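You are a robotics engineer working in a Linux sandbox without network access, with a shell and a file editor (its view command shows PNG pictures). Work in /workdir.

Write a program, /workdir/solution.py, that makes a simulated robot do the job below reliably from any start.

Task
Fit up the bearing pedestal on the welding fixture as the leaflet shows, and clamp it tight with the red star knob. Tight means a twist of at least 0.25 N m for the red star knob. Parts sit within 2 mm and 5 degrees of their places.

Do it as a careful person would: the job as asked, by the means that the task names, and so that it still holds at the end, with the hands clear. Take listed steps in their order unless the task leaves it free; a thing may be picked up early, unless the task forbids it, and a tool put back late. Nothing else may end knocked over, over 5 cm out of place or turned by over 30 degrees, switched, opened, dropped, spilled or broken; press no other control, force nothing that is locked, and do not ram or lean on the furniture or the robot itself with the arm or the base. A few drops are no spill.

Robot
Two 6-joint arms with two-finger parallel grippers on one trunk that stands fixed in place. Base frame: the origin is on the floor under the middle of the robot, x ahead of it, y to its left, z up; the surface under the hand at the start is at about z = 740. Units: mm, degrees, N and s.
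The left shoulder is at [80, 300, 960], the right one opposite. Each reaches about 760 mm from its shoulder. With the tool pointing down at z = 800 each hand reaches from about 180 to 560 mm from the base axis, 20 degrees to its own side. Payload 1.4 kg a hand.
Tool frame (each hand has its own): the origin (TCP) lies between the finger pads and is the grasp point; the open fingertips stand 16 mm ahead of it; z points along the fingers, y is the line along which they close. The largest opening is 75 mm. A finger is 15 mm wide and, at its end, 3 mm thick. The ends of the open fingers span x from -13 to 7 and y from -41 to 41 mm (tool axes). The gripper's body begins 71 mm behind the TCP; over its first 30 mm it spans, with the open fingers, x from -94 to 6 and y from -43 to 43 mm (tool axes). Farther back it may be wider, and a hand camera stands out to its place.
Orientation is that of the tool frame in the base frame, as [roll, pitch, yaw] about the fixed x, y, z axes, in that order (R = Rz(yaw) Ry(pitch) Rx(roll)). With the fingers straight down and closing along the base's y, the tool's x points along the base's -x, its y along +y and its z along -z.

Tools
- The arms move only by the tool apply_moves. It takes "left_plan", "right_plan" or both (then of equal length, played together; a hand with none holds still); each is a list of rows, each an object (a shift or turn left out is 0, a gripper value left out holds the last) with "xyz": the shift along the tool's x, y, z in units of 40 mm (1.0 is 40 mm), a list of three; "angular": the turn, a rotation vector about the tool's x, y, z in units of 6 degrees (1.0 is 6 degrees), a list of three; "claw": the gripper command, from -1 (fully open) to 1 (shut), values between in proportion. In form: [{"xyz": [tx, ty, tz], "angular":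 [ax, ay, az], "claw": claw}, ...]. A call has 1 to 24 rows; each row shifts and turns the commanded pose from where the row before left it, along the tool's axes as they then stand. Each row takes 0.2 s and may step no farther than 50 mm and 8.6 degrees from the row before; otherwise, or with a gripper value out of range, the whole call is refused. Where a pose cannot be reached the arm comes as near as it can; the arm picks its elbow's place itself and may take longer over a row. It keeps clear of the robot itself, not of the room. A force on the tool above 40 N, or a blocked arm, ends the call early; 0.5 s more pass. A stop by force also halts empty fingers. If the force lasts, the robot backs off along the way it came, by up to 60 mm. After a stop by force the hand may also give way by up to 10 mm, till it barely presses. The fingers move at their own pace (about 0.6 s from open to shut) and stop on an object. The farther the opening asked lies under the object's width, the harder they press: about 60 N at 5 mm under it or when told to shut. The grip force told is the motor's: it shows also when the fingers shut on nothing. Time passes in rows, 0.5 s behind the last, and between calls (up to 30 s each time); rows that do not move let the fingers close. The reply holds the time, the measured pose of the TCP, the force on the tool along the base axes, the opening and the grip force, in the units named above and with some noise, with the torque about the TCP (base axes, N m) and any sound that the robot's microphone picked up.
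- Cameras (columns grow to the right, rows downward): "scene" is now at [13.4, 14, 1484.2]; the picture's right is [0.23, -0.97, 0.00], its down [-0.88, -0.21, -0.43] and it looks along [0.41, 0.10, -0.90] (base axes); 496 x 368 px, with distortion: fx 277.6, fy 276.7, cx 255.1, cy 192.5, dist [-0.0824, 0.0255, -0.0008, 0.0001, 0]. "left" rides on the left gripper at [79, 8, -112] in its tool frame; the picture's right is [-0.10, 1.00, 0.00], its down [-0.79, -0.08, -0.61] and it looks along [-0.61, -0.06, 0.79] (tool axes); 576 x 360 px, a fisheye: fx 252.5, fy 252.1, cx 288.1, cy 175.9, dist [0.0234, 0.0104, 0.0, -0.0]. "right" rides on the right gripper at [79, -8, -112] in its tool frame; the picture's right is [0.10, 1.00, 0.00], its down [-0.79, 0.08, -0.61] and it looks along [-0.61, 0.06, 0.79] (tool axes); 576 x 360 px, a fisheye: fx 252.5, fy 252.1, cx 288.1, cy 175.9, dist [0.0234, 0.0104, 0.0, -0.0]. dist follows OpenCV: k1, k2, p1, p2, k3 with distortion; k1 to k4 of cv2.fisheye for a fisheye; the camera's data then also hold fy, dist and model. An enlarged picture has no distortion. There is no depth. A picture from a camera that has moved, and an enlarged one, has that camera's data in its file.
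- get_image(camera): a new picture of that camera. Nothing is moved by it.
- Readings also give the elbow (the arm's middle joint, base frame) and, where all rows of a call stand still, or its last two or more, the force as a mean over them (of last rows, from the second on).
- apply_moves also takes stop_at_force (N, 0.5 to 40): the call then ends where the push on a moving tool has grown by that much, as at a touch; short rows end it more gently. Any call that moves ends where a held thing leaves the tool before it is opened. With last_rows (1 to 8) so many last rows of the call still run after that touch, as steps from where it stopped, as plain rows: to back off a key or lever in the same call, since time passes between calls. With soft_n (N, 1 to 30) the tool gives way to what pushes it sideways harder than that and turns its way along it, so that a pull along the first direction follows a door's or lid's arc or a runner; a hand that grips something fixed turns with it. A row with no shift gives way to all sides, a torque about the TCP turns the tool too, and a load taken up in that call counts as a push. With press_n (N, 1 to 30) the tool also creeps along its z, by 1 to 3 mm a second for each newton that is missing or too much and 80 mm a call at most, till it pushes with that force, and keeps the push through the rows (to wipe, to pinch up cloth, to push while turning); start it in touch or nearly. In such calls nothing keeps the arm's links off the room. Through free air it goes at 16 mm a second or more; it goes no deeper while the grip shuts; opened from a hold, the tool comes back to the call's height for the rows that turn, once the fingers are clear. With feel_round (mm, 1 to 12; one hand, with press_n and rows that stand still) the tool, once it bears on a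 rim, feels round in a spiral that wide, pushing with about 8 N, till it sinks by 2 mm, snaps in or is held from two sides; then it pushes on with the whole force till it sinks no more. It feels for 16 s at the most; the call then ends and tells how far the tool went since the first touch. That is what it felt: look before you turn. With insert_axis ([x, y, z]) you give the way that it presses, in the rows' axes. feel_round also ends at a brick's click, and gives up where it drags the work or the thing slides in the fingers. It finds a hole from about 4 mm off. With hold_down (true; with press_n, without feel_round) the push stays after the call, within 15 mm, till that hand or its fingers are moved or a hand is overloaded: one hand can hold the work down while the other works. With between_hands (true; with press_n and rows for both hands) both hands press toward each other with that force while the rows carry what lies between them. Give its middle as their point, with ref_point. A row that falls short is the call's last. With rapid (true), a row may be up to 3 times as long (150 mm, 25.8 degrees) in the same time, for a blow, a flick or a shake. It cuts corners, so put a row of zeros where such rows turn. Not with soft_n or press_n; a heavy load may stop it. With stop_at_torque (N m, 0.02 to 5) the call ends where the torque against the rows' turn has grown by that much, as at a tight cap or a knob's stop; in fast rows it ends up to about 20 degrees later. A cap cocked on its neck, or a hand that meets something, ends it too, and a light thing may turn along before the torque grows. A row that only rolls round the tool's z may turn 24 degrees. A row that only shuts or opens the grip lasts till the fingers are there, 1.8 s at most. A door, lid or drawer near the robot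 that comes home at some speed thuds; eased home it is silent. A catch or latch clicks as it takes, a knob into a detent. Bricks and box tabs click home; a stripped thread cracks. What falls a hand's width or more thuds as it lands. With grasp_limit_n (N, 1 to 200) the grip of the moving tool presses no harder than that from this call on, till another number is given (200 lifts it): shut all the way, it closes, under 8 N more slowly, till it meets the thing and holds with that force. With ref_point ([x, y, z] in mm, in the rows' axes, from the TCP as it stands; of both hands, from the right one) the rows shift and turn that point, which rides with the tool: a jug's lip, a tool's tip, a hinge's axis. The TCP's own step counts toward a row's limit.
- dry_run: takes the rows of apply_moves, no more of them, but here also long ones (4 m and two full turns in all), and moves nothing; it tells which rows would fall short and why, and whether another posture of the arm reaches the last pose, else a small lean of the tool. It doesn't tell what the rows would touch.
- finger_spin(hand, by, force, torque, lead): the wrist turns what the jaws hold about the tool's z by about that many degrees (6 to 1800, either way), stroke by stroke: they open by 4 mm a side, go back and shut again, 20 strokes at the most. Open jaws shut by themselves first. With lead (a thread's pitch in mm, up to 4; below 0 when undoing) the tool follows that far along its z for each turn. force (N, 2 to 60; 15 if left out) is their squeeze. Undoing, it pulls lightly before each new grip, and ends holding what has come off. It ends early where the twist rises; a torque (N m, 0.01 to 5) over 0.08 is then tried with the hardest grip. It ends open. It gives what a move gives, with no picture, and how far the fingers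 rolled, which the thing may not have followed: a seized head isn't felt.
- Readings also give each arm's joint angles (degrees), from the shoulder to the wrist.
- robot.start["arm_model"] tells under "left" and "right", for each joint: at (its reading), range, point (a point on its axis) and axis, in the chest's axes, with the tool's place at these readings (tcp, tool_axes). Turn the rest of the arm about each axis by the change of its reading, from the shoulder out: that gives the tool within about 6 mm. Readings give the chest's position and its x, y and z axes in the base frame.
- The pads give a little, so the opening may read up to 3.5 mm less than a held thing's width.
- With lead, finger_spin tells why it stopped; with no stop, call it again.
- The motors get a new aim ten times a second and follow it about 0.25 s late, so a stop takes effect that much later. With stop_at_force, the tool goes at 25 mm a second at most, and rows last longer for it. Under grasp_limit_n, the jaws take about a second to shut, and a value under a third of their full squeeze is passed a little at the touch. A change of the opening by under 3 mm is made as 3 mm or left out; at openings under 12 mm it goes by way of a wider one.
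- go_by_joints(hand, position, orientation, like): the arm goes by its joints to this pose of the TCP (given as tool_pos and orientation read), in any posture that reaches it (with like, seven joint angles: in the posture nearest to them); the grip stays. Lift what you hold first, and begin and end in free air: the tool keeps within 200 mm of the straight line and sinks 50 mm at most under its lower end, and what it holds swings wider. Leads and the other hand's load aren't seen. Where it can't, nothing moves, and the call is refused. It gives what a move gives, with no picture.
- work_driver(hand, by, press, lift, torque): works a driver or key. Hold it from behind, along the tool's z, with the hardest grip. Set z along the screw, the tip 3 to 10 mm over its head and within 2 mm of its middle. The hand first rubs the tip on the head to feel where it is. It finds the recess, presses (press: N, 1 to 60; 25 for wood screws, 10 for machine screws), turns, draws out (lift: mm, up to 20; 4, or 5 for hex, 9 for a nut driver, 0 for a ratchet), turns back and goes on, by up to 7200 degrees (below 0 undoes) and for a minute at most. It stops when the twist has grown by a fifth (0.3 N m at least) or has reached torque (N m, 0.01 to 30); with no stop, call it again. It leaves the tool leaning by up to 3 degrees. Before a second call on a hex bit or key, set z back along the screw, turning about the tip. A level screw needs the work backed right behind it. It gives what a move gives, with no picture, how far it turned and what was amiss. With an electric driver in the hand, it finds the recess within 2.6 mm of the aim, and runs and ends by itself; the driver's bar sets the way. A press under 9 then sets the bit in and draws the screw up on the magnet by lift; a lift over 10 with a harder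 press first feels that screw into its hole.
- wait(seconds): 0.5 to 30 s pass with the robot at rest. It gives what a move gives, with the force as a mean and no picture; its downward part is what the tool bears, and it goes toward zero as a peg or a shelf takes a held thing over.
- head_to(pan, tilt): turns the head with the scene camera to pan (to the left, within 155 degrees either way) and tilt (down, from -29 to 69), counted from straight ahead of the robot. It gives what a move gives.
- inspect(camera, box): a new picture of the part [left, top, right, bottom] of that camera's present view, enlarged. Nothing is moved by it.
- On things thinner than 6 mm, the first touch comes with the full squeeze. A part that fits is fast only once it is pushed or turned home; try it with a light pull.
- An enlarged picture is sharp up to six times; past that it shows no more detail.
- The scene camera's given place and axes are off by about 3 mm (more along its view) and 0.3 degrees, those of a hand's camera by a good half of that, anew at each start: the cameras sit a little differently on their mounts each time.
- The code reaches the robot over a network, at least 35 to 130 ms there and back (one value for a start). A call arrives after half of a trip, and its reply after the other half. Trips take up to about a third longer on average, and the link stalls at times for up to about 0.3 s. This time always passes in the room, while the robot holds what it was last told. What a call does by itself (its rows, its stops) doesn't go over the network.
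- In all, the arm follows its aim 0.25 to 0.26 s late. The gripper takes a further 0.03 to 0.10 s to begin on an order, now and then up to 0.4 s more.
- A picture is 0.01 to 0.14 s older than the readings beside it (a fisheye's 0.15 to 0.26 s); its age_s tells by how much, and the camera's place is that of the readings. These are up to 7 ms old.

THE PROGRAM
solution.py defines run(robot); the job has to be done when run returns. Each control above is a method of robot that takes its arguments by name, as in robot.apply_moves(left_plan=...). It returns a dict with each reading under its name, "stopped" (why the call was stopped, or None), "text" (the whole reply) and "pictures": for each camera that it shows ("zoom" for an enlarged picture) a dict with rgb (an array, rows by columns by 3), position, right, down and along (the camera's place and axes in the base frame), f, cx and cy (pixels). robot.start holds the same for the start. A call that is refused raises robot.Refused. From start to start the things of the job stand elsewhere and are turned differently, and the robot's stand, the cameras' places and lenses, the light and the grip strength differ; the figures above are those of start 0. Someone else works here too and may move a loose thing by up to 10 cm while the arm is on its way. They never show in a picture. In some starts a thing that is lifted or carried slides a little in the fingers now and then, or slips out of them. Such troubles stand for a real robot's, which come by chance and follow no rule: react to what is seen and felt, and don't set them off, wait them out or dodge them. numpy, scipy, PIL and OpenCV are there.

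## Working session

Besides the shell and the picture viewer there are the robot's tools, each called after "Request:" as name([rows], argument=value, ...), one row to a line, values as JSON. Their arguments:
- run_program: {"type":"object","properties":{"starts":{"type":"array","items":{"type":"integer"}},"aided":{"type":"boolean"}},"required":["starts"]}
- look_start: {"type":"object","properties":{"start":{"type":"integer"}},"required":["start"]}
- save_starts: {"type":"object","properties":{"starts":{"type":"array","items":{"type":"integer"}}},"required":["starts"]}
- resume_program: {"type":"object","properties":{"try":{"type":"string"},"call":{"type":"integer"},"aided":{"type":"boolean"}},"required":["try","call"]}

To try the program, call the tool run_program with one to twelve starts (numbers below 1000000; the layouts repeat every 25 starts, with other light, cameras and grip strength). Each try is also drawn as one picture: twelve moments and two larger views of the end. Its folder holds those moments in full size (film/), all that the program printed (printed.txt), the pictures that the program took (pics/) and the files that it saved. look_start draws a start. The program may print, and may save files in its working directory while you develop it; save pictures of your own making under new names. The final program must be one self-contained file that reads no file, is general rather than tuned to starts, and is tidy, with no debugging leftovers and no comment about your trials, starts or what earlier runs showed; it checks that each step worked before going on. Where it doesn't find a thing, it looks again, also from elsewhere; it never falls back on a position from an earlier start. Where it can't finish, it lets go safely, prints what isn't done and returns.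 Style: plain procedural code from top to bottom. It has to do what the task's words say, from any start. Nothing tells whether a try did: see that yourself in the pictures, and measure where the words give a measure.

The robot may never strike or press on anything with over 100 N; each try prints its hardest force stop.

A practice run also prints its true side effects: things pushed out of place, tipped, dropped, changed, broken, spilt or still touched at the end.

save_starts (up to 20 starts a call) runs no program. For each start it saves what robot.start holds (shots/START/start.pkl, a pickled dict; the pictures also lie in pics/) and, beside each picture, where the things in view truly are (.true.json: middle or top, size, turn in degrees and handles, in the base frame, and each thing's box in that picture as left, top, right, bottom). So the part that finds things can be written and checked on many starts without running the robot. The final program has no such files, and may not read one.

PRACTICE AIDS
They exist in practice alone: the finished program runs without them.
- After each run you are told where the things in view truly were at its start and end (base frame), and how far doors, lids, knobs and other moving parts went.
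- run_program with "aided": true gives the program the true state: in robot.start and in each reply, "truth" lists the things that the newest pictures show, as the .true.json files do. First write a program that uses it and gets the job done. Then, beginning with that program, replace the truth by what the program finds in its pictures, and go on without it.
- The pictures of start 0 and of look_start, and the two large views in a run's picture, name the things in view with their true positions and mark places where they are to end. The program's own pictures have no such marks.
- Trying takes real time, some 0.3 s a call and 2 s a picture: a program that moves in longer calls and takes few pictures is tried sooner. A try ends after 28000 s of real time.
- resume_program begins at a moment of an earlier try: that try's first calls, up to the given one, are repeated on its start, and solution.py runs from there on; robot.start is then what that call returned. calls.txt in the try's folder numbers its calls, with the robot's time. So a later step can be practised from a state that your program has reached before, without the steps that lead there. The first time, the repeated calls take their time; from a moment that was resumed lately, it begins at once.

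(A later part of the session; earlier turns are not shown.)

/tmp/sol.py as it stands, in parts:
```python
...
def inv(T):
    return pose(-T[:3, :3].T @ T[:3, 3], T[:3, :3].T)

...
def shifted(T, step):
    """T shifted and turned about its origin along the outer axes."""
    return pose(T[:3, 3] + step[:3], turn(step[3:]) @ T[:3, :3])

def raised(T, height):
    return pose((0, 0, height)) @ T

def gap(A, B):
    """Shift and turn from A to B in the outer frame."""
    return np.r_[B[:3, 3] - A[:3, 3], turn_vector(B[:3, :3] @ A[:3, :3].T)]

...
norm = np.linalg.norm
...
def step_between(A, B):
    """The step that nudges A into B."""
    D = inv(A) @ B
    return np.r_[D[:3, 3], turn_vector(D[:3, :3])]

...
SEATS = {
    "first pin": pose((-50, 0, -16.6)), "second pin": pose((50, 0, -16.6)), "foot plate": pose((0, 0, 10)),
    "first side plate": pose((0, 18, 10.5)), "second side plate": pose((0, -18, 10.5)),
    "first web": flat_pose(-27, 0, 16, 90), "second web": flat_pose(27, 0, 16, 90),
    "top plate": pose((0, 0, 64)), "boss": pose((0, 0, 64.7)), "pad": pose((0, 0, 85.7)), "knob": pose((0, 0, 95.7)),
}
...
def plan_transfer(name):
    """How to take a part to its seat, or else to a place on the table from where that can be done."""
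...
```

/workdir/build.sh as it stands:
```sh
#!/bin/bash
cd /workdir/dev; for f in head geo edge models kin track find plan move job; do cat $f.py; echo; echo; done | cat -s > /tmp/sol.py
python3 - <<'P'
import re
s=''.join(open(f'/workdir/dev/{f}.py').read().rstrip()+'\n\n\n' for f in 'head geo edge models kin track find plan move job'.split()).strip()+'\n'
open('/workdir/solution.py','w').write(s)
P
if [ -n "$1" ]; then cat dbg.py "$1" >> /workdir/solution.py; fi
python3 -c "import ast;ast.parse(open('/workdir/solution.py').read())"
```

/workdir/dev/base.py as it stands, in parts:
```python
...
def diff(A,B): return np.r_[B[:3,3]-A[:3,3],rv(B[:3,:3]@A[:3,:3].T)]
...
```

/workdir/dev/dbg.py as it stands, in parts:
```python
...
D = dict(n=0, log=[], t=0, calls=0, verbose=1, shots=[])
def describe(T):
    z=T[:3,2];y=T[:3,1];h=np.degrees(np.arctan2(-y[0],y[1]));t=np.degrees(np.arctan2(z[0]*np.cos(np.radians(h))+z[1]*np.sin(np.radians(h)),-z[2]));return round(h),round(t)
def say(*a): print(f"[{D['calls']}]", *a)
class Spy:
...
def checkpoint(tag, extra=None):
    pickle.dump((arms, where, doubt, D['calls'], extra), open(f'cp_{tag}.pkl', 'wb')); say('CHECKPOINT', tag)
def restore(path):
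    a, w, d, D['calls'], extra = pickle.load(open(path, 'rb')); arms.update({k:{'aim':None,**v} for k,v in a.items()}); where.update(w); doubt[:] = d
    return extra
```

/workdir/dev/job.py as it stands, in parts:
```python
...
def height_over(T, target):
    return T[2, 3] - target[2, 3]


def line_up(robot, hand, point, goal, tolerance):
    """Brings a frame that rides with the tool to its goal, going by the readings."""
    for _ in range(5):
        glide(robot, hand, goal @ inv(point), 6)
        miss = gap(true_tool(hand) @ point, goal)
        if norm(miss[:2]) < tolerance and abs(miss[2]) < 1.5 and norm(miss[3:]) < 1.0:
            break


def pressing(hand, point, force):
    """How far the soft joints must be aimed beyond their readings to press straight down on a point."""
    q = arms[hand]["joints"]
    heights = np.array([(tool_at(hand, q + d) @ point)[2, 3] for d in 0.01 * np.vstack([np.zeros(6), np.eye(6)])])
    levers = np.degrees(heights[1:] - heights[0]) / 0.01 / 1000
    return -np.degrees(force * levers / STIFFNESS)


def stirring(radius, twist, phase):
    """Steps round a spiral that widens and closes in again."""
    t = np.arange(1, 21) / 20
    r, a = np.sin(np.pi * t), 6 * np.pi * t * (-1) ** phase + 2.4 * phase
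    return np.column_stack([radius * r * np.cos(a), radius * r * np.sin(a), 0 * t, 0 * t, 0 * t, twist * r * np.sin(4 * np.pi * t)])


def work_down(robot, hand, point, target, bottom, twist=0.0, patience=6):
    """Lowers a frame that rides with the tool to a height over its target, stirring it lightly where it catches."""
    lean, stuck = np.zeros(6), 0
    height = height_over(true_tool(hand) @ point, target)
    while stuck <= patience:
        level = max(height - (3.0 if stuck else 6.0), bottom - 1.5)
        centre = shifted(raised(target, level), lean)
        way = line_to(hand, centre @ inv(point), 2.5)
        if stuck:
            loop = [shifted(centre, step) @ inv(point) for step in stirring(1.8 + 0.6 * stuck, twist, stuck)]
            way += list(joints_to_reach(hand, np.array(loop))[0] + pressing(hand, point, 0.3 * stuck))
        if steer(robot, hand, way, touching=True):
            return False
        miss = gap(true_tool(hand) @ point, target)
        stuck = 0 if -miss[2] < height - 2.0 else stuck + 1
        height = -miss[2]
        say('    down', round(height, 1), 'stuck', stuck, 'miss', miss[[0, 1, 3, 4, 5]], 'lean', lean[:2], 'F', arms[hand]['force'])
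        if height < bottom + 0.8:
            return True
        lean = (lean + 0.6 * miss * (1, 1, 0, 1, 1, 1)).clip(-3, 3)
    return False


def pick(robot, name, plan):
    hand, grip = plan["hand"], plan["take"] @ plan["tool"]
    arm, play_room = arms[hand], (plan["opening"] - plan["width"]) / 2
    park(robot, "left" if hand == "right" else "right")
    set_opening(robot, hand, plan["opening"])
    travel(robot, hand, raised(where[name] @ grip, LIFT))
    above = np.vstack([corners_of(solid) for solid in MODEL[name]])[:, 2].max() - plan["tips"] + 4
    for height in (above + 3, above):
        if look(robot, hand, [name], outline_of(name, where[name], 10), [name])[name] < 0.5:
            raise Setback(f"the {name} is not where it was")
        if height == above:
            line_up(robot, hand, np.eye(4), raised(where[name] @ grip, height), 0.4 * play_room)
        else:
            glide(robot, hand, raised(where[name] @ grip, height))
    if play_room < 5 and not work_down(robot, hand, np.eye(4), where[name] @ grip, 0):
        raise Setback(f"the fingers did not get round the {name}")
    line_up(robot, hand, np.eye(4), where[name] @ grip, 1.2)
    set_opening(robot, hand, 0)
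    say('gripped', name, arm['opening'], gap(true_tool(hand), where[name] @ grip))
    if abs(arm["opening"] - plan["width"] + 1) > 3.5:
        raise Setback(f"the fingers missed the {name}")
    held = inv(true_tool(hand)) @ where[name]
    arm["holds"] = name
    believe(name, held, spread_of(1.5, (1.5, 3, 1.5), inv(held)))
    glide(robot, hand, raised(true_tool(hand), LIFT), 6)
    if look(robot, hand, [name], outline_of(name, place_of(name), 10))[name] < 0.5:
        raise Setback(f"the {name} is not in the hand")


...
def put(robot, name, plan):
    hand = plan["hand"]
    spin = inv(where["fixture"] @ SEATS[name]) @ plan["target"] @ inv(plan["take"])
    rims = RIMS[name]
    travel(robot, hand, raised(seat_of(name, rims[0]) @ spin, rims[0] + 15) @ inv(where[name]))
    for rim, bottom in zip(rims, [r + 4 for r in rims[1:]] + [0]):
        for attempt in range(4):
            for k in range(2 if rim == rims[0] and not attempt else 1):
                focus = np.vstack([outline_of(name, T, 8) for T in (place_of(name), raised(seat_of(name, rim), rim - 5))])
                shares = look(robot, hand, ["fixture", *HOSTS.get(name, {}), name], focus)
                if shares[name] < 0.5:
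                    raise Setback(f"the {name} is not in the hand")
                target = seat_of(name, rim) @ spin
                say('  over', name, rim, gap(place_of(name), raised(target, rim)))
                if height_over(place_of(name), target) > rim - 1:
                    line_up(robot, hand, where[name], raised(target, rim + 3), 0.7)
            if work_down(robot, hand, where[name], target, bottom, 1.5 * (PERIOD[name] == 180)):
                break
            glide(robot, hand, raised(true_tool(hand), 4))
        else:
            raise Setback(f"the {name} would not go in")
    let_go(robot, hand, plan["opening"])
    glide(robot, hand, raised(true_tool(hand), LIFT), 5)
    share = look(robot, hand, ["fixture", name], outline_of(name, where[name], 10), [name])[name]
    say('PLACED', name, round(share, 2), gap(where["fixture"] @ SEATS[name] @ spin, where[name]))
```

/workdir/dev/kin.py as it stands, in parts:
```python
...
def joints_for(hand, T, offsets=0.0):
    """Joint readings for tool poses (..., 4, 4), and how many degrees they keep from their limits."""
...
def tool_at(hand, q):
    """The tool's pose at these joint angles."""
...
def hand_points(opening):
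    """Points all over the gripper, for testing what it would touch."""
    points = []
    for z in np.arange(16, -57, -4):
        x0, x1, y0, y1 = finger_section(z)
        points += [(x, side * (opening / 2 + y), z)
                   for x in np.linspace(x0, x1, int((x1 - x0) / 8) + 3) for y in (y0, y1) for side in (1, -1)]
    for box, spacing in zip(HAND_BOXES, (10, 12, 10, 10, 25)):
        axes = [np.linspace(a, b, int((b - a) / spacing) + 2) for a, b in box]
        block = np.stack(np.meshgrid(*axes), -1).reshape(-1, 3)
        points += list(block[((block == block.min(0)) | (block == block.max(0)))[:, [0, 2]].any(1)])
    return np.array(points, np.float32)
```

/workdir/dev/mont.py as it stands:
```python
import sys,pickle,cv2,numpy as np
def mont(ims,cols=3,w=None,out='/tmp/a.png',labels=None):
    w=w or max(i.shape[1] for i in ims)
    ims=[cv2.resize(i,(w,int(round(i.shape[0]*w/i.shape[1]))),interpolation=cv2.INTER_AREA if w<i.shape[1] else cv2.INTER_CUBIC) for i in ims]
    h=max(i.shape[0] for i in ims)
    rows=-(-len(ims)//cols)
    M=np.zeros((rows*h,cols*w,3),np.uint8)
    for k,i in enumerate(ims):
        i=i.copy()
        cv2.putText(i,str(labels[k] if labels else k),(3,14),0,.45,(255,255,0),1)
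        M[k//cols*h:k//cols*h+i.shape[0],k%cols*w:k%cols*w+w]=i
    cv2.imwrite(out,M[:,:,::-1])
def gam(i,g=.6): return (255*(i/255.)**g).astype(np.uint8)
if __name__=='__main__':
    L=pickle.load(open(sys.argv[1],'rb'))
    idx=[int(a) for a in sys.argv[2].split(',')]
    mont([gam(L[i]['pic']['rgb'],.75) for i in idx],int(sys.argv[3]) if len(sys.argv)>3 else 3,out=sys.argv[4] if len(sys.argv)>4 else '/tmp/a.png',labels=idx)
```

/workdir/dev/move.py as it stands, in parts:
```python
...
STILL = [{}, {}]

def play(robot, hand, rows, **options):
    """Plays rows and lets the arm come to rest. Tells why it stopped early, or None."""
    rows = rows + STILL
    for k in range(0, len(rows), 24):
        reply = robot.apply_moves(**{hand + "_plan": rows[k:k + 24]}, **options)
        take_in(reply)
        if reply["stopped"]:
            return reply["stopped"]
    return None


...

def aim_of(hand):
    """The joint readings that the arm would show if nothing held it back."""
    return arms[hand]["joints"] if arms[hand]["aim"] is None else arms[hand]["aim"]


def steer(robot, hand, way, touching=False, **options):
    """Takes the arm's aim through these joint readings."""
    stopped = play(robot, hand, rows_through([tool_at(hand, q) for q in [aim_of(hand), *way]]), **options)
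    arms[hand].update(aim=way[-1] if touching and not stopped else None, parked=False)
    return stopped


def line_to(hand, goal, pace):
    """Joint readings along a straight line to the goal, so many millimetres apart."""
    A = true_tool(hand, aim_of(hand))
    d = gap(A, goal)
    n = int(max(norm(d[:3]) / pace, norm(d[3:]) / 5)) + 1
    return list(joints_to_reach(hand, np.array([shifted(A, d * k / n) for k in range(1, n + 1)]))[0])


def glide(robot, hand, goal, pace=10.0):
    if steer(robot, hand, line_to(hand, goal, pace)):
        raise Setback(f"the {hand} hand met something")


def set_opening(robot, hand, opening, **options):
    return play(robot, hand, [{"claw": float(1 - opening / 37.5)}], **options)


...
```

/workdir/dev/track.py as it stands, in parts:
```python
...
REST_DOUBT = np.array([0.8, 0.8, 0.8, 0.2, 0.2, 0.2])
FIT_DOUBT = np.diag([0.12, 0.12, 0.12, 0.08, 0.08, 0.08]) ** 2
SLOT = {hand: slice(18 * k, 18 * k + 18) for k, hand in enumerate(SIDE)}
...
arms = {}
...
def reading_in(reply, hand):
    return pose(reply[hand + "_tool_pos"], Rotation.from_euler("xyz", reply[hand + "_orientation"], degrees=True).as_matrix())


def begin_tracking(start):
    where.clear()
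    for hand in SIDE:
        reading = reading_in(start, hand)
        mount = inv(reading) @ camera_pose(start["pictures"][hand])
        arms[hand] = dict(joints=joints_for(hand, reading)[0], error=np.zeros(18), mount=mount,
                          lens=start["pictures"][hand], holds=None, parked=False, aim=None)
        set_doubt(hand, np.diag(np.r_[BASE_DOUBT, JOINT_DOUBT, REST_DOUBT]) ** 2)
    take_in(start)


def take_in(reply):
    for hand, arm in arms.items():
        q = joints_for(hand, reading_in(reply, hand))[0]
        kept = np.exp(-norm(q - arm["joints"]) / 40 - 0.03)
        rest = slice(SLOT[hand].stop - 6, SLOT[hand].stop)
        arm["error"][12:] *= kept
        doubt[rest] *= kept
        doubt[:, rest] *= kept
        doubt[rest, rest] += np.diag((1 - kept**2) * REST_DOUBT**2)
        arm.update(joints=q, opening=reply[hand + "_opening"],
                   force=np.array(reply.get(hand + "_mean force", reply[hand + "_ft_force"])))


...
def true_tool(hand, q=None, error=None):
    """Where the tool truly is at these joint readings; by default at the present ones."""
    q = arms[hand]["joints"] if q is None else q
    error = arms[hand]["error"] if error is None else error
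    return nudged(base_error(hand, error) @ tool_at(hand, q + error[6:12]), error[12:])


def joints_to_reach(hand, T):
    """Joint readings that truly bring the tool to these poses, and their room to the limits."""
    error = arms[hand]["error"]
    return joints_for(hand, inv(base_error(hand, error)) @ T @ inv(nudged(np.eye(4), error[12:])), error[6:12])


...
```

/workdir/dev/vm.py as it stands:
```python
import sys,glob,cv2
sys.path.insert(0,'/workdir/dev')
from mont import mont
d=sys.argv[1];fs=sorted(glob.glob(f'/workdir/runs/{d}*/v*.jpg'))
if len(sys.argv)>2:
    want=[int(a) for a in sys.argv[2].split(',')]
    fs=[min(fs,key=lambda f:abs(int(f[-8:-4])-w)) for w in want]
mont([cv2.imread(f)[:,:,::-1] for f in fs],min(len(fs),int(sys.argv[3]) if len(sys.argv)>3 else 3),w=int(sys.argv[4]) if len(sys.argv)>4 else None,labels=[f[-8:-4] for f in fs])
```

```bash
cd /workdir/dev
python3 - <<'E'
s=open('track.py').read()
s=s.replace('parked=False, aim=None)','parked=False, aim=None, slack=np.zeros(6))')
s=s.replace('''def take_in(reply):
    for hand, arm in arms.items():
        q = joints_for(hand, reading_in(reply, hand))[0]
''','''def take_in(reply, ways=None):
    """Notes a reply's readings; ways holds the joint readings that a hand was led through."""
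    for hand, arm in arms.items():
        q = joints_for(hand, reading_in(reply, hand))[0]
        way = (ways or {}).get(hand, [q])
        for step in np.diff([arm["joints"], *(way + (q - way[-1]))], axis=0):
            arm["slack"] = np.clip(arm["slack"] - step, -BACKLASH, BACKLASH)
''')
s=s.replace('''    q = arms[hand]["joints"] if q is None else q
''','''    q = arms[hand]["joints"] + arms[hand]["slack"] if q is None else q
''')
s=s.replace('''FIT_DOUBT =''','''BACKLASH = np.array([0.155, 0.05, 0.015, 0.03, 0.1, 0.055])
FIT_DOUBT =''')
open('track.py','w').write(s)
s=open('dbg.py').read()
s=s.replace("'aim':None,","'aim':None,'slack':np.zeros(6),")
open('dbg.py','w').write(s)
s=open('move.py').read()
a=s.index('def play('); b=s.index('def line_to')
s=s[:a]+'''def aim_of(hand):
    """The joint readings that the arm would show if nothing held it back."""
    return arms[hand]["joints"] if arms[hand]["aim"] is None else arms[hand]["aim"]


def steer(robot, hand, way, touching=False, **options):
    """Takes the arm's aim through these joint readings and lets it come to rest. Tells why it stopped early."""
    tools = [tool_at(hand, q) for q in [aim_of(hand), *way]]
    steps = [step_between(A, B) for A, B in zip(tools, tools[1:])]
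    rows = [{"xyz": (s[:3] / 40).tolist(), "angular": (s[3:] / 6).tolist()} for s in steps]
    for k in range(0, len(rows), 22):
        last = k + 22 >= len(rows)
        reply = robot.apply_moves(**{hand + "_plan": rows[k:k + 22] + STILL * last}, **options)
        take_in(reply, None if reply["stopped"] else {hand: way[k:k + 22]})
        if reply["stopped"]:
            break
    arms[hand].update(aim=way[-1] if touching and not reply["stopped"] else None, parked=False)
    return reply["stopped"]


'''+s[b:]
s=s.replace('''    return play(robot, hand, [{"claw": float(1 - opening / 37.5)}], **options)''','''    take_in(robot.apply_moves(**{hand + "_plan": [{"claw": float(1 - opening / 37.5)}] + STILL}, **options))''')
s=s.replace('''    A = true_tool(hand, aim_of(hand))
''','''    A = true_tool(hand, aim_of(hand))
''')
open('move.py','w').write(s)
s=open('kin.py').read()
s=s.replace('(10, 12, 10, 10, 25)','(7.5, 12, 10, 10, 25)')
open('kin.py','w').write(s)
s=open('job.py').read()
a=s.index('def line_up'); b=s.index('def pressing')
s=s[:a]+'''def line_up(robot, hand, point, goal, tolerance):
    """Brings a frame that rides with the tool to its goal, going by the readings."""
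    for _ in range(4):
        miss = gap(true_tool(hand) @ point, goal)
        if norm(miss[:2]) < tolerance and abs(miss[2]) < 1.5 and norm(miss[3:]) < 1.2:
            break
        glide(robot, hand, shifted(true_tool(hand, aim_of(hand)) @ point, miss) @ inv(point), 6)


'''+s[b:]
a=s.index('def work_down'); b=s.index('def pick')
s=s[:a]+'''def work_down(robot, hand, point, target, bottom, twist=0.0, patience=6):
    """Lowers a frame that rides with the tool to a height over its target, stirring it lightly where it catches."""
    lean, stuck, step = np.zeros(6), 0, 7.0
    height = height_over(true_tool(hand) @ point, target)
    while stuck <= patience:
        centre = shifted(raised(target, max(height - step, bottom - 2.0 - stuck)), lean)
        way = line_to(hand, centre @ inv(point), 2.5)
        if stuck:
            loop = [shifted(centre, s) @ inv(point) for s in stirring(2.4 + 0.6 * stuck, twist, stuck)]
            way += list(joints_to_reach(hand, np.array(loop))[0] + pressing(hand, point, 0.3 * stuck))
        if steer(robot, hand, way, touching=True):
            return False
        miss = gap(true_tool(hand) @ point, target)
        sunk, height = height + miss[2], -miss[2]
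        stuck = 0 if sunk > 2.0 else stuck + 1
        step = 4.5 if stuck else 10.0 if sunk > 5.0 else 7.0
        say('    down', round(height, 1), 'stuck', stuck, 'miss', miss[[0, 1, 3, 4, 5]], 'lean', lean[:2], 'F', arms[hand]['force'])
        if height < bottom + (2.5 if stuck else 1.0):
            return True
        lean = (lean + 0.5 * miss * (1, 1, 0, 1, 1, 1)).clip(-4, 4)
    return False


'''+s[b:]
s=s.replace("raised(target, rim + 3), 0.7)","raised(target, rim + 3), 1.2)").replace("0.4 * play_room)","0.6 * play_room)").replace("where[name] @ grip, 1.2)","where[name] @ grip, 1.5)")
open('job.py','w').write(s)
E
cd ..; cat > /tmp/exp.py <<'E'
def run(robot):
    robot=Spy(robot); D['verbose']=1
    restore('/workdir/runs/017_start0/cp_second_pin.pkl')
    for name in list(SEATS)[2:-1]:
        plan=plan_transfer(name); say('PLAN',name,plan['hand'],describe(plan['tool']),plan['cost'],plan['opening'],plan['direct'])
        pick(robot,name,plan); put(robot,name,plan)
        checkpoint(name.replace(' ','_'))
E
./build.sh /tmp/exp.py; sed -n '158,163p' runs/017_start0/calls.txt
```

```text
158 333.1 s apply_moves
159 336.1 s apply_moves
160 336.1 s get_image
161 336.2 s inspect
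162 338.3 s apply_moves
163 343.8 s apply_moves
```

Request:
resume_program(try="017_start0", call=161)

```text
start 0: the program ran to its end; ended at 1032 s after 406 calls; force stops 0; side effects: none; picture: runs/019_start0/film.png
truly, at the start (base frame, mm): locating pin middle [285.0, 225.0, 762.0], turned -144.0 degrees; locating pin middle [634.0, -228.0, 762.0], turned 142.0 degrees; foot plate middle [440.0, 299.0, 763.0], turned -116.0 degrees; top plate middle [526.0, 257.0, 763.0], turned -116.0 degrees; side plate middle [489.0, -224.0, 774.0], turned -86.0 degrees; cross web middle [397.0, -230.0, 769.0], turned -86.0 degrees; side plate middle [535.0, -221.0, 774.0], turned -86.0 degrees; cross web middle [443.0, -227.0, 769.0], turned -86.0 degrees; turned boss middle [304.0, 439.0, 751.0], turned -27.0 degrees; copper clamp pad middle [323.0, 367.0, 745.0], turned 9.0 degrees; red star knob middle [323.0, -31.0, 753.0], turned -131.0 degrees; plate rest middle [483.0, 278.0, 750.0], turned -116.0 degrees; plate holder middle [466.0, -225.0, 749.0], turned -86.0 degrees; pin holder middle [315.0, -205.0, 751.0], turned -90.0 degrees; new tip middle [380.0, 490.0, 767.0], turned -90.0 degrees; tip holder middle [380.0, 490.0, 747.0], turned -90.0 degrees
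truly, at the end (base frame, mm): locating pin middle [470.0, 90.0, 781.0], turned 92.0 degrees; foot plate middle [470.0, 40.0, 789.0], turned 91.0 degrees; top plate middle [470.0, 41.0, 843.0], turned 90.0 degrees; side plate middle [452.0, 40.0, 816.0], turned -90.0 degrees; cross web middle [470.0, 13.0, 816.0], turned 1.0 degrees; side plate middle [488.0, 40.0, 816.0], turned -89.0 degrees; cross web middle [469.0, 67.0, 816.0], turned -180.0 degrees; turned boss middle [470.0, 40.0, 851.0], turned -158.0 degrees; copper clamp pad middle [470.0, 40.0, 867.0], turned -110.0 degrees; red star knob middle [323.0, -31.0, 753.0], turned -131.0 degrees; rusty flat bar middle [65.0, -692.0, 826.0], turned -88.0 degrees; rusty flat bar middle [137.0, -689.0, 826.0], turned -88.0 degrees; rusty flat bar middle [-7.0, -691.0, 826.0], turned -86.0 degrees; rusty flat bar middle [207.0, -691.0, 826.0], turned -93.0 degrees; pedestal leaflet middle [730.0, 118.0, 873.0], turned -80.0 degrees; plate rest middle [483.0, 278.0, 750.0], turned -116.0 degrees
] lean [-4.    2.98] F [ 3.75 -2.37  0.13]
[523]     down 14.3 stuck 1 miss [-1.94 -0.23  0.13  0.07 -0.1 ] lean [-4.    2.82] F [ 0.33 -0.17  0.33]
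[524]     down 14.9 stuck 2 miss [-1.58  0.37 -0.33  0.01 -0.02] lean [-4.   2.7] F [ 4.19 -2.41  0.63]
[525]     down 12.1 stuck 0 miss [-2.28 -0.34  0.    0.07 -0.03] lean [-4.    2.89] F [-1.96  1.24 -3.11]
[526]     down 13.2 stuck 1 miss [-2.1  -0.43 -0.07 -0.04 -0.03] lean [-4.    2.72] F [-5.1   3.16 -1.35]
[527]     down 11.5 stuck 2 miss [-1.89 -0.02 -0.05 -0.03 -0.03] lean [-4.    2.51] F [ 0.01  0.07 -2.53]
[529]   see left fixture 0.77 [-0.02 -0.01  0.05 -0.03  0.04  0.01]
[529]   see left top plate 0.68 [ 0.02  0.14  0.13 -0.21 -0.07  0.01]
[529]   see left boss 0.72 [ 0.23 -2.14  1.49 -1.59  0.2  -0.  ]
[529]   over boss 5.3 [ 0.03  0.08 -7.36 -1.14 -1.15 -0.19]
[531]     down 1.8 stuck 0 miss [ 0.1   0.95  0.27  0.23 -0.1 ] lean [0. 0.] F [ 6.66 -5.17 -0.52]
[532]     down 0.7 stuck 1 miss [ 0.09  0.84  0.27  0.23 -0.1 ] lean [0.05 0.48] F [ 6.97 -5.17  1.73]
[537]   see left fixture 0.82 [ 0.1  -0.    0.27  0.17  0.04  0.04]
[537]   see left boss 0.8 [-0.32 -0.5  -0.43 -0.03  0.05 -0.  ]
[537] PLACED boss 0.8 [-0.32  0.21  0.16 -0.22 -0.28 -0.22]
[537] CHECKPOINT boss
[537] PLAN pad left (0, 15) 0.7869518087581607 56 True
[542]   see left pad 0.72 [-0.77  1.13 -0.62 -1.77 -0.58 -0.  ]
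[545]   see left pad 0.64 [-0.04 -0.14  0.29  0.17  0.04 -0.  ]
[548] gripped pad 38.5 [-0.66  0.08  0.12  0.34  0.14 -0.33]
[551]   see left pad 0.72 [ 0.62 -0.05 -0.03  0.43  0.46  0.  ]
[554]   see left fixture 0.92 [-0.11  0.26  0.01  0.02 -0.05  0.01]
[554]   see left pad 0.76 [ 0.01  0.03 -0.09 -0.13  0.08 -0.  ]
[554]   over pad 21.099999999999994 [ -1.76  -1.83 -18.39  -0.17   0.49  -0.77]
[559]   see left fixture 0.91 [ 0.25 -0.04 -0.09  0.06 -0.01  0.02]
[559]   see left pad 0.71 [-0.03  0.04 -0.02  0.04  0.07  0.  ]
[559]   over pad 21.099999999999994 [-1.12 -0.02 -2.52  0.1   0.22  0.22]
[560]     down 16.9 stuck 0 miss [-0.45 -0.35 -0.11 -0.2   0.28] lean [0. 0.] F [ 1.29 -0.7   0.74]
[561]     down 5.9 stuck 0 miss [ 0.25  0.09 -0.12 -0.27  0.21] lean [-0.22 -0.17] F [ 4.99 -2.41  0.73]
[562]     down -0.6 stuck 0 miss [ 0.36 -0.09  0.02 -0.02  0.26] lean [-0.1  -0.13] F [ 5.44 -3.31  7.73]
[567]   see left fixture 0.86 [-0.02  0.09  0.41  0.12  0.05  0.04]
[567]   see left pad 0.76 [ 0.01  0.2  -0.55 -1.7   0.62 -0.  ]
[567] PLACED pad 0.76 [ 0.15 -0.25 -0.3   1.37  1.16 -0.26]
[567] CHECKPOINT pad
```

```bash
cd /workdir; grep -v 'see ' runs/019_start0/printed.txt | sed 's/lean.*F/F/; s/  */ /g' | cut -c1-88 | sed -n '16,185p'; python3 dev/vm.py 019 235,290,340,385,450,537 3 400
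```

```text
[199] down 60.2 stuck 0 miss [-2. -0.36 -0.01 0.52 0.22] F [-1.16 0.65 -0.84]
[200] down 54.7 stuck 0 miss [-0.67 -0.28 -0.04 0.42 0.26] F [-0.6 0.39 -0.36]
[201] down 50.1 stuck 0 miss [ 0.21 0.04 -0.02 0.41 0.26] F [ 0.24 0.71 -0.19]
[202] down 46.8 stuck 0 miss [ 0.71 -0.19 -0.16 -0.19 -0.15] F [-3.92 1.52 -1.54]
[203] down 43.7 stuck 0 miss [-0.48 0.31 -0.1 -0.16 -0.24] F [-0.38 0.61 -0.17]
[204] down 40.1 stuck 0 miss [-0.09 0.4 0. -0.11 -0.2 ] F [-0.05 -0.01 -0.65]
[205] down 37.6 stuck 0 miss [-0.62 0.58 0.04 -0.01 -0.21] F [-0.62 0.27 -0.54]
[206] down 34.7 stuck 0 miss [-0.27 0.42 0.02 -0.09 -0.24] F [-0.35 0.4 -0.29]
[207] down 31.8 stuck 0 miss [-0.54 0.65 0.11 -0. -0.25] F [-0.14 -0.21 -0.39]
[208] down 28.6 stuck 0 miss [ 0.99 0.2 0.03 -0.28 -0.12] F [-5.42 1.93 -1.97]
[209] down 26.2 stuck 0 miss [ 0.36 0.41 0.08 -0.18 -0.17] F [-0.65 0.43 -0.35]
[210] down 23.7 stuck 0 miss [ 0.6 0.3 0. -0.39 -0.18] F [-3.3 0.61 -1.31]
[211] down 23.8 stuck 1 miss [ 0.44 0.36 0.01 -0.25 0.01] F [-0.83 0.17 -1.47]
[213] over foot plate 17.4 [ 0.75 1.14 -5.63 -0.42 -0.49 0.04]
[218] down 17.5 stuck 0 miss [ 1.24 0.04 0.38 -0.25 0.16] F [-0.34 0.27 -0.41]
[219] down 14.1 stuck 0 miss [ 0.79 0.63 0.44 -0.09 0.25] F [-0.34 0.65 0.12]
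[220] down 11.2 stuck 0 miss [0.41 0.88 0.54 0.1 0.26] F [ 0.3 0.27 -0.3 ]
[221] down 8.5 stuck 0 miss [0.73 1.91 0.51 0.18 0.34] F [ 0.53 1.04 -0.37]
[222] down 5.3 stuck 0 miss [ 0.43 1.98 0.41 -0.13 0.34] F [-6.71 1.68 -1.91]
[223] down 3.0 stuck 0 miss [0.67 1.63 0.43 0.1 0.31] F [ 0.58 0.14 -1.58]
[224] down 2.6 stuck 1 miss [-0.17 1.47 0.25 -0.04 0.27] F [-7.24 2.17 -1.83]
[225] down 0.4 stuck 0 miss [-0.36 -0.55 -0.16 -0.39 -0.19] F [ 5.4 -1.33 -0.85]
[230] PLACED foot plate 0.86 [-0.27 -1.24 -0.2 0.04 0.05 -0.02]
[230] CHECKPOINT foot_plate
[230] PLAN first side plate right (90, 30) 1.2698542485055606 50.0 True
[245] down 14.5 stuck 0 miss [ 1.95 0.76 0.34 -0.27 -0.12] F [-1.83 -0.84 2.21]
[246] down 10.1 stuck 0 miss [ 0.55 0.59 0.31 -0.06 -0.12] F [-1.37 -0.12 2.05]
[247] down 6.4 stuck 0 miss [-0.02 0.54 0.3 -0.06 -0.11] F [-0.29 -0.14 2.19]
[248] down 2.7 stuck 0 miss [-0.21 0.55 0.31 -0.06 -0.1 ] F [-0.32 0.02 2.38]
[249] down 0.4 stuck 0 miss [ 0.3 0.36 0.25 -0.26 -0.15] F [-1.79 0.01 2.51]
[250] gripped first side plate 46.3 [-0.27 0.23 -0.44 0.2 -0.09 -0.11]
[256] over first side plate 5.5 [ 6.37 9.51 -20.39 0.77 -8.41 -0.08]
[262] over first side plate 5.5 [-0.89 -2.4 -3.2 -0.24 0.87 0.35]
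[266] down 2.7 stuck 0 miss [ 0.42 -0.84 -0.13 -0. -0.22] F [-0.46 -0.01 0.56]
[267] down 0.6 stuck 0 miss [ 0.48 -0.6 -0.06 -0.03 -0.28] F [-0.24 0.25 0.72]
[272] PLACED first side plate 0.76 [-0.49 0.28 0.36 -0.05 0.75 0.51]
[272] CHECKPOINT first_side_plate
[272] PLAN second side plate right (90, 25) 0.9383549811663913 50.0 True
[284] down 18.0 stuck 0 miss [-1.51 0.25 -0.17 0.58 -0.14] F [-1.72 -0.49 2.43]
[285] down 14.8 stuck 0 miss [-0.96 0.41 -0.12 0.23 -0.04] F [-2.99 -0.49 1.59]
[286] down 12.8 stuck 0 miss [-0.88 -0.06 -0.16 0.36 -0.04] F [-0.52 -0.52 2.27]
[287] down 9.7 stuck 0 miss [-0.58 0.03 -0.13 0.16 -0.03] F [-3. -0.95 1.94]
[288] down 6.2 stuck 0 miss [ 0.47 -0.55 -0.13 -0.27 0.08] F [-4.85 -1.91 1.33]
[289] down 3.2 stuck 0 miss [ 0.13 -0.57 -0.11 -0.37 0.08] F [-3.27 -0.94 1.62]
[290] down 2.1 stuck 1 miss [-0.05 -0.51 -0.04 -0.13 0.09] F [-0.09 -0.36 2.54]
[292] gripped second side plate 46.5 [ 0.22 -0.23 0.62 -0.04 0.22 0.07]
[298] over second side plate 5.5 [ 4.13 3.66 -10.93 0.73 -0.68 -0.63]
[304] over second side plate 5.5 [ 0.8 2.25 -0.67 0.31 -0.22 0.23]
[309] down 6.4 stuck 0 miss [ 0.48 1.56 0.09 0.09 -0.07] F [0.4 0.43 0.76]
[310] down 5.7 stuck 1 miss [-0.13 1. 0.1 0.09 -0.07] F [-3.94 -4.22 2.95]
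[311] down 1.5 stuck 0 miss [ 0.34 -1.98 -0.05 -0. -0.33] F [ 0.22 -0.26 -2.73]
[312] down 0.5 stuck 1 miss [ 0.64 -1.65 -0.01 -0.04 -0.34] F [6.4 6.93 3.41]
[317] PLACED second side plate 0.72 [-0.27 1.03 0.33 0.04 0.38 0.39]
[317] CHECKPOINT second_side_plate
[317] PLAN first web right (0, 35) 3.3774946218183675 12.6 True
[326] down 10.0 stuck 0 miss [ 0.16 -0.89 -0.17 0.39 -0.15] F [0.09 0.1 1.64]
[327] down 1.9 stuck 0 miss [-0.26 -0.89 -0.24 0.5 -0.11] F [-0.47 0.55 2.18]
[328] down -1.8 stuck 0 miss [-1.23 -0.49 -0.24 0.15 -0.05] F [-5.17 0.86 1.51]
[331] gripped first web 5.5 [-0.24 -0.36 0.2 -0.24 -0.05 -0.04]
[338] over first web 48 [ 2.26 5.19 -15.96 1.68 -1.09 -0.1 ]
[343] over first web 48 [ 1.88 -0.66 -2.14 0.03 -0.3 -0.29]
[348] down 46.2 stuck 0 miss [ 0.18 -0.42 -0.34 -0.14 0.08] F [4.23 4.72 0.29]
[349] down 37.6 stuck 0 miss [ 0.43 0.09 -0.54 -0.02 0.33] F [3.69 4.42 0.52]
[350] down 30.1 stuck 0 miss [-0.41 0.12 -0.34 -0.03 0.44] F [1.71 2.6 0.99]
[351] down 28.9 stuck 1 miss [-1.72 -0.41 -0.12 0.09 0.42] F [-6.16 -7.21 -1.53]
[353] over first web 23.8 [-1.99 -0.2 -5.53 -0.05 0.04 0.5 ]
[357] down 24.6 stuck 1 miss [-1.09 0.04 0.12 0.59 -0.01] F [5.27 6.26 3.82]
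[358] down 24.8 stuck 2 miss [-0.17 0.12 0.02 0.12 -0.35] F [0.5 1.08 0.21]
[359] down 24.6 stuck 3 miss [ 0.21 -0.12 -0.18 -0.07 0.17] F [2.84 2.71 0.56]
[360] down 23.8 stuck 4 miss [ 0.01 0.82 -0.03 -0.03 0.09] F [-2.82 -3.03 -0.13]
[361] down 23.5 stuck 5 miss [-1.38 0.93 0.15 0.38 -0.05] F [5.69 6.86 3.25]
[362] down 23.0 stuck 6 miss [-0.5 -0.77 -0.01 0.47 0.09] F [5.5 6.79 3.32]
[363] down 20.6 stuck 0 miss [ 3.38 1.68 0.21 -1.14 -0.1 ] F [ 0.54 1.01 -0.05]
[364] down 15.4 stuck 0 miss [ 0.02 -0.17 -0.31 -0.12 0.01] F [ 2.5 2.85 -1.47]
[365] down 12.4 stuck 0 miss [-0.01 -0.01 -0.24 -0.15 0.02] F [-0.46 -0.35 1.68]
[366] down 12.2 stuck 1 miss [-0.01 -0.01 -0.24 -0.15 0.02] F [-0.11 -0.11 1.67]
[367] down 10.7 stuck 2 miss [ 0.89 -0.14 0.4 0.23 -0.24] F [ 2.43 2.49 -0.75]
[368] down 7.8 stuck 0 miss [ 1.17 -0.48 0.03 -0.13 -0.05] F [ 4.24 4.81 -1.07]
[369] down 6.4 stuck 1 miss [ 1.38 -0.8 0.06 -0.29 -0.09] F [-1.26 -1.27 0.54]
[370] down 3.4 stuck 0 miss [ 0.15 0.81 0.13 -0.03 -0.13] F [ 4.43 4.63 -1.64]
[371] down 2.7 stuck 1 miss [ 0.09 0.53 0.11 -0.03 -0.28] F [1.22 1.85 0.44]
[372] down 2.6 stuck 2 miss [-0.76 -0.66 -0.11 0.08 -0.01] F [-2.72 -3.26 -1.63]
[373] down 1.1 stuck 3 miss [ 0.7 -0.4 -0.15 -0.2 0.03] F [ 1.81 1.88 -0.5 ]
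[378] PLACED first web 0.71 [-1.05 -0.16 0.95 0.01 -0.08 0.37]
[378] CHECKPOINT first_web
[378] PLAN second web right (90, 25) 2.269676255977566 70 True
[388] gripped second web 57.7 [ 0.98 0.4 -0.12 -0.18 0.03 0.18]
[394] over second web 48 [ -0.45 4.51 -18.85 0.98 0.2 0.63]
[397] over second web 48 [-1.59 -0.99 -3.76 0.57 0.63 0.58]
[402] down 44.4 stuck 0 miss [ 1.21 0.88 -0. -0.34 -0.11] F [7.46 4.78 0.3 ]
[403] down 35.9 stuck 0 miss [ 1.1 0.87 0.03 -0.41 -0.13] F [ 6.51 3.91 -0.01]
[404] down 27.9 stuck 0 miss [ 1.06 1.07 -0.03 -0.36 -0.08] F [ 4.41 2.68 -0.24]
[406] over second web 23.8 [ 0.2 1.91 -3.36 0.38 -0.49 -0.32]
[409] down 23.5 stuck 0 miss [-0.69 -1.33 -0.46 0.46 0.1 ] F [4.01 2.74 0.47]
[410] down 22.9 stuck 1 miss [-1.71 -2.06 -0.42 0.36 0.1 ] F [-7.89 -4.76 -0.55]
[411] down 21.4 stuck 2 miss [-0.25 -0.79 0.08 -0.12 0.12] F [ 3.31 2.47 -0.53]
[412] down 18.2 stuck 0 miss [-0.67 -0.72 -0.16 0.13 0.16] F [ 3.32 2.42 -1.66]
[413] down 15.0 stuck 0 miss [-0.36 -0.46 -0.08 -0. 0.16] F [6.99 4.77 0.12]
[414] down 13.0 stuck 0 miss [-0.84 -0.62 -0.13 0.13 -0.04] F [-5.48 -3.54 -1.56]
[415] down 12.7 stuck 1 miss [-0.67 -0.48 -0.1 0.11 -0.1 ] F [0.14 0.26 0.95]
[416] down 10.0 stuck 0 miss [-0.33 -0.69 0.05 0.16 -0.19] F [ 9.99 6.85 -0.98]
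[417] down 6.7 stuck 0 miss [-0.01 -0.42 0.07 0.12 -0.2 ] F [ 7.04 4.99 -0.24]
[418] down 5.5 stuck 1 miss [ 0.15 -0.3 0.09 0.09 -0.2 ] F [2.64 2.41 0.46]
[419] down 3.4 stuck 0 miss [-0.31 -0.09 0.01 -0.04 0.04] F [ 7.28 5.12 -0.45]
[420] down 2.4 stuck 1 miss [ 0.01 0.14 0.04 -0.09 0.04] F [ 1.89 1.66 -0.15]
[425] PLACED second web 0.78 [ 0.45 0.57 0.36 0.89 -0.23 0.07]
[425] CHECKPOINT second_web
[425] PLAN top plate left (0, 20) 0.9574637534544347 72 True
[441] gripped top plate 57.7 [-0.73 -0.28 0.52 -0.26 0.2 -0.22]
[448] over top plate 42.8 [ 1.72 -3.54 -20.04 -0.55 0.46 -0.46]
[451] over top plate 42.8 [ 0.38 -0.05 -4.15 0.06 0.16 -0.07]
[452] down 40.0 stuck 0 miss [-0.02 0.43 0.09 0.05 0.05] F [-0.49 -0.01 0.33]
[453] down 29.6 stuck 0 miss [-0.58 0.61 0.09 0.06 0.07] F [-1.54 0.37 -0.09]
[454] down 19.7 stuck 0 miss [-0.25 0.29 0.1 0.06 0.06] F [-0.31 0.35 0.68]
[455] down 8.8 stuck 0 miss [-0.78 0.48 -0.01 -0.12 0.05] F [-0.47 0.19 0.55]
[457] over top plate 5.5 [-0.8 0.4 -3.43 -0.02 -0.14 0.02]
[458] down 4.9 stuck 0 miss [-1.25 1.26 0.02 -0.07 0.09] F [1.21 0.69 4.97]
[459] down 3.2 stuck 1 miss [-0.73 0.92 0.04 -0.04 0.08] F [ 4.48 -1.42 11.98]
[460] down 3.7 stuck 2 miss [ 1.24 2.19 0.63 0.01 -0.09] F [-2.54 3.43 8.78]
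[461] down 4.1 stuck 3 miss [-1.13 1.01 0.57 0.4 0.13] F [ 2.68 -1.41 10.56]
[462] down 4.1 stuck 4 miss [-0.97 2.05 0.43 0.45 0.21] F [-6.12 3.51 6.57]
[463] down 4.1 stuck 5 miss [-1.57 0.72 0.29 0.04 0.18] F [ 1.67 -0.73 8.96]
[464] down 3.4 stuck 6 miss [-0.68 1.02 0.2 0.23 -0.1 ] F [ 2.42 -0.44 9.66]
[465] down 2.7 stuck 7 miss [ 2.44 1.16 -0.03 -0.68 0.13] F [ 2.02 -0.61 10.33]
[468] over top plate 5.5 [-1.03 2.04 -0.86 0.09 -0.36 -0.17]
[473] down 6.2 stuck 1 miss [-0.09 -0.29 -0.15 0.37 0.13] F [ 6.26 -2.91 4.92]
[474] down 5.7 stuck 2 miss [-1.72 -0.92 0.39 0.27 -0.12] F [ 1.64 -1.14 2.29]
[475] down 2.3 stuck 0 miss [ 0.11 -0.97 0.13 -0.36 0.1 ] F [ 6.28 -3.24 -1.15]
[476] down 1.9 stuck 1 miss [ 0.08 -0.91 0.14 -0.36 0.08] F [-0.03 -0.18 -2.17]
[481] PLACED top plate 0.77 [-0.17 0.36 -0.12 -0.38 0.2 -0.31]
[481] CHECKPOINT top_plate
[481] PLAN boss left (0, 20) 0.7916628055465306 50 True
[492] gripped boss 32.8 [ 0.21 -0.68 0.43 -0.4 0.15 -0.33]
[498] over boss 42.099999999999994 [ -2.73 -0.18 -14.44 -0.33 0.48 -1.03]
[503] over boss 42.099999999999994 [-0.81 -0.61 -1.85 0.2 0.1 0.15]
[504] down 42.4 stuck 1 miss [-0.91 -1.52 0.29 0.21 0.09] F [ 5.55 -3.2 5.1 ]
[505] down 41.4 stuck 2 miss [-2.58 0.36 0.27 0.6 0.06] F [ 3.99 -2.38 0.06]
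[506] down 38.9 stuck 0 miss [-2.04 0.57 0.24 0.41 0.18] F [-0.89 0.48 -4. ]
[507] down 37.2 stuck 1 miss [-1.87 0.46 0.17 0.31 0.18] F [ 3.46 -1.61 0.66]
[508] down 38.5 stuck 2 miss [-1.7 0.63 0.17 0.45 -0.14] F [ 2.97 -2.1 0.83]
[509] down 36.4 stuck 0 miss [-1.53 0.73 0.11 0.39 -0.05] F [-2.84 1.94 -3.99]
[510] down 36.3 stuck 1 miss [-1.21 0.56 0.04 0.29 -0.06] F [-0.03 0.02 0.7 ]
[511] down 36.1 stuck 2 miss [-1.28 0.87 0.22 -0.01 -0.06] F [ 4.04 -2.63 0.71]
[512] down 33.3 stuck 0 miss [-2.14 0.17 0.12 -0.17 -0.16] F [-1.89 1.1 -3.76]
[513] down 31.9 stuck 1 miss [-1.71 0.1 0.05 -0.27 -0.15] F [ 3. -1.33 0.89]
[514] down 30.8 stuck 2 miss [-1.73 0.39 -0.04 -0.09 -0.12] F [-2.93 1.69 -2.4 ]
[515] down 29.2 stuck 3 miss [-1.66 0.31 0.34 0.07 -0.13] F [-3.57 2.69 -3.34]
[516] down 26.4 stuck 0 miss [-1.14 1.44 0.15 0.06 0.21] F [ 0.48 -0.69 -2.71]
[517] down 24.9 stuck 1 miss [-1.03 1.36 0.08 -0.05 0.21] F [ 0.21 -0.15 0.04]
[518] down 26.0 stuck 2 miss [-1.87 0.26 0.32 0.19 -0.06] F [ 2.89 -2.18 1. ]
[519] down 23.4 stuck 0 miss [-1.88 -0.22 0.03 -0.09 -0.1 ] F [-1.65 1.11 -3.82]
[520] down 20.6 stuck 0 miss [-1.94 -0.21 0.07 -0.02 -0.08] F [ 5.42 -3.83 0.43]
[521] down 17.9 stuck 0 miss [-1.81 -0.31 0.07 -0.02 -0.08] F [ 4.82 -3.03 0.25]
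[522] down 15.2 stuck 0 miss [-1.83 -0.31 0.11 0.06 -0.08] F [ 3.75 -2.37 0.13]
[523] down 14.3 stuck 1 miss [-1.94 -0.23 0.13 0.07 -0.1 ] F [ 0.33 -0.17 0.33]
[524] down 14.9 stuck 2 miss [-1.58 0.37 -0.33 0.01 -0.02] F [ 4.19 -2.41 0.63]
[525] down 12.1 stuck 0 miss [-2.28 -0.34 0. 0.07 -0.03] F [-1.96 1.24 -3.11]
[526] down 13.2 stuck 1 miss [-2.1 -0.43 -0.07 -0.04 -0.03] F [-5.1 3.16 -1.35]
[527] down 11.5 stuck 2 miss [-1.89 -0.02 -0.05 -0.03 -0.03] F [ 0.01 0.07 -2.53]
[529] over boss 5.3 [ 0.03 0.08 -7.36 -1.14 -1.15 -0.19]
[531] down 1.8 stuck 0 miss [ 0.1 0.95 0.27 0.23 -0.1 ] F [ 6.66 -5.17 -0.52]
[532] down 0.7 stuck 1 miss [ 0.09 0.84 0.27 0.23 -0.1 ] F [ 6.97 -5.17 1.73]
[537] PLACED boss 0.8 [-0.32 0.21 0.16 -0.22 -0.28 -0.22]
[537] CHECKPOINT boss
[537] PLAN pad left (0, 15) 0.7869518087581607 56 True
[548] gripped pad 38.5 [-0.66 0.08 0.12 0.34 0.14 -0.33]
[554] over pad 21.099999999999994 [ -1.76 -1.83 -18.39 -0.17 0.49 -0.77]
[559] over pad 21.099999999999994 [-1.12 -0.02 -2.52 0.1 0.22 0.22]
[560] down 16.9 stuck 0 miss [-0.45 -0.35 -0.11 -0.2 0.28] F [ 1.29 -0.7 0.74]
[561] down 5.9 stuck 0 miss [ 0.25 0.09 -0.12 -0.27 0.21] F [ 4.99 -2.41 0.73]
```

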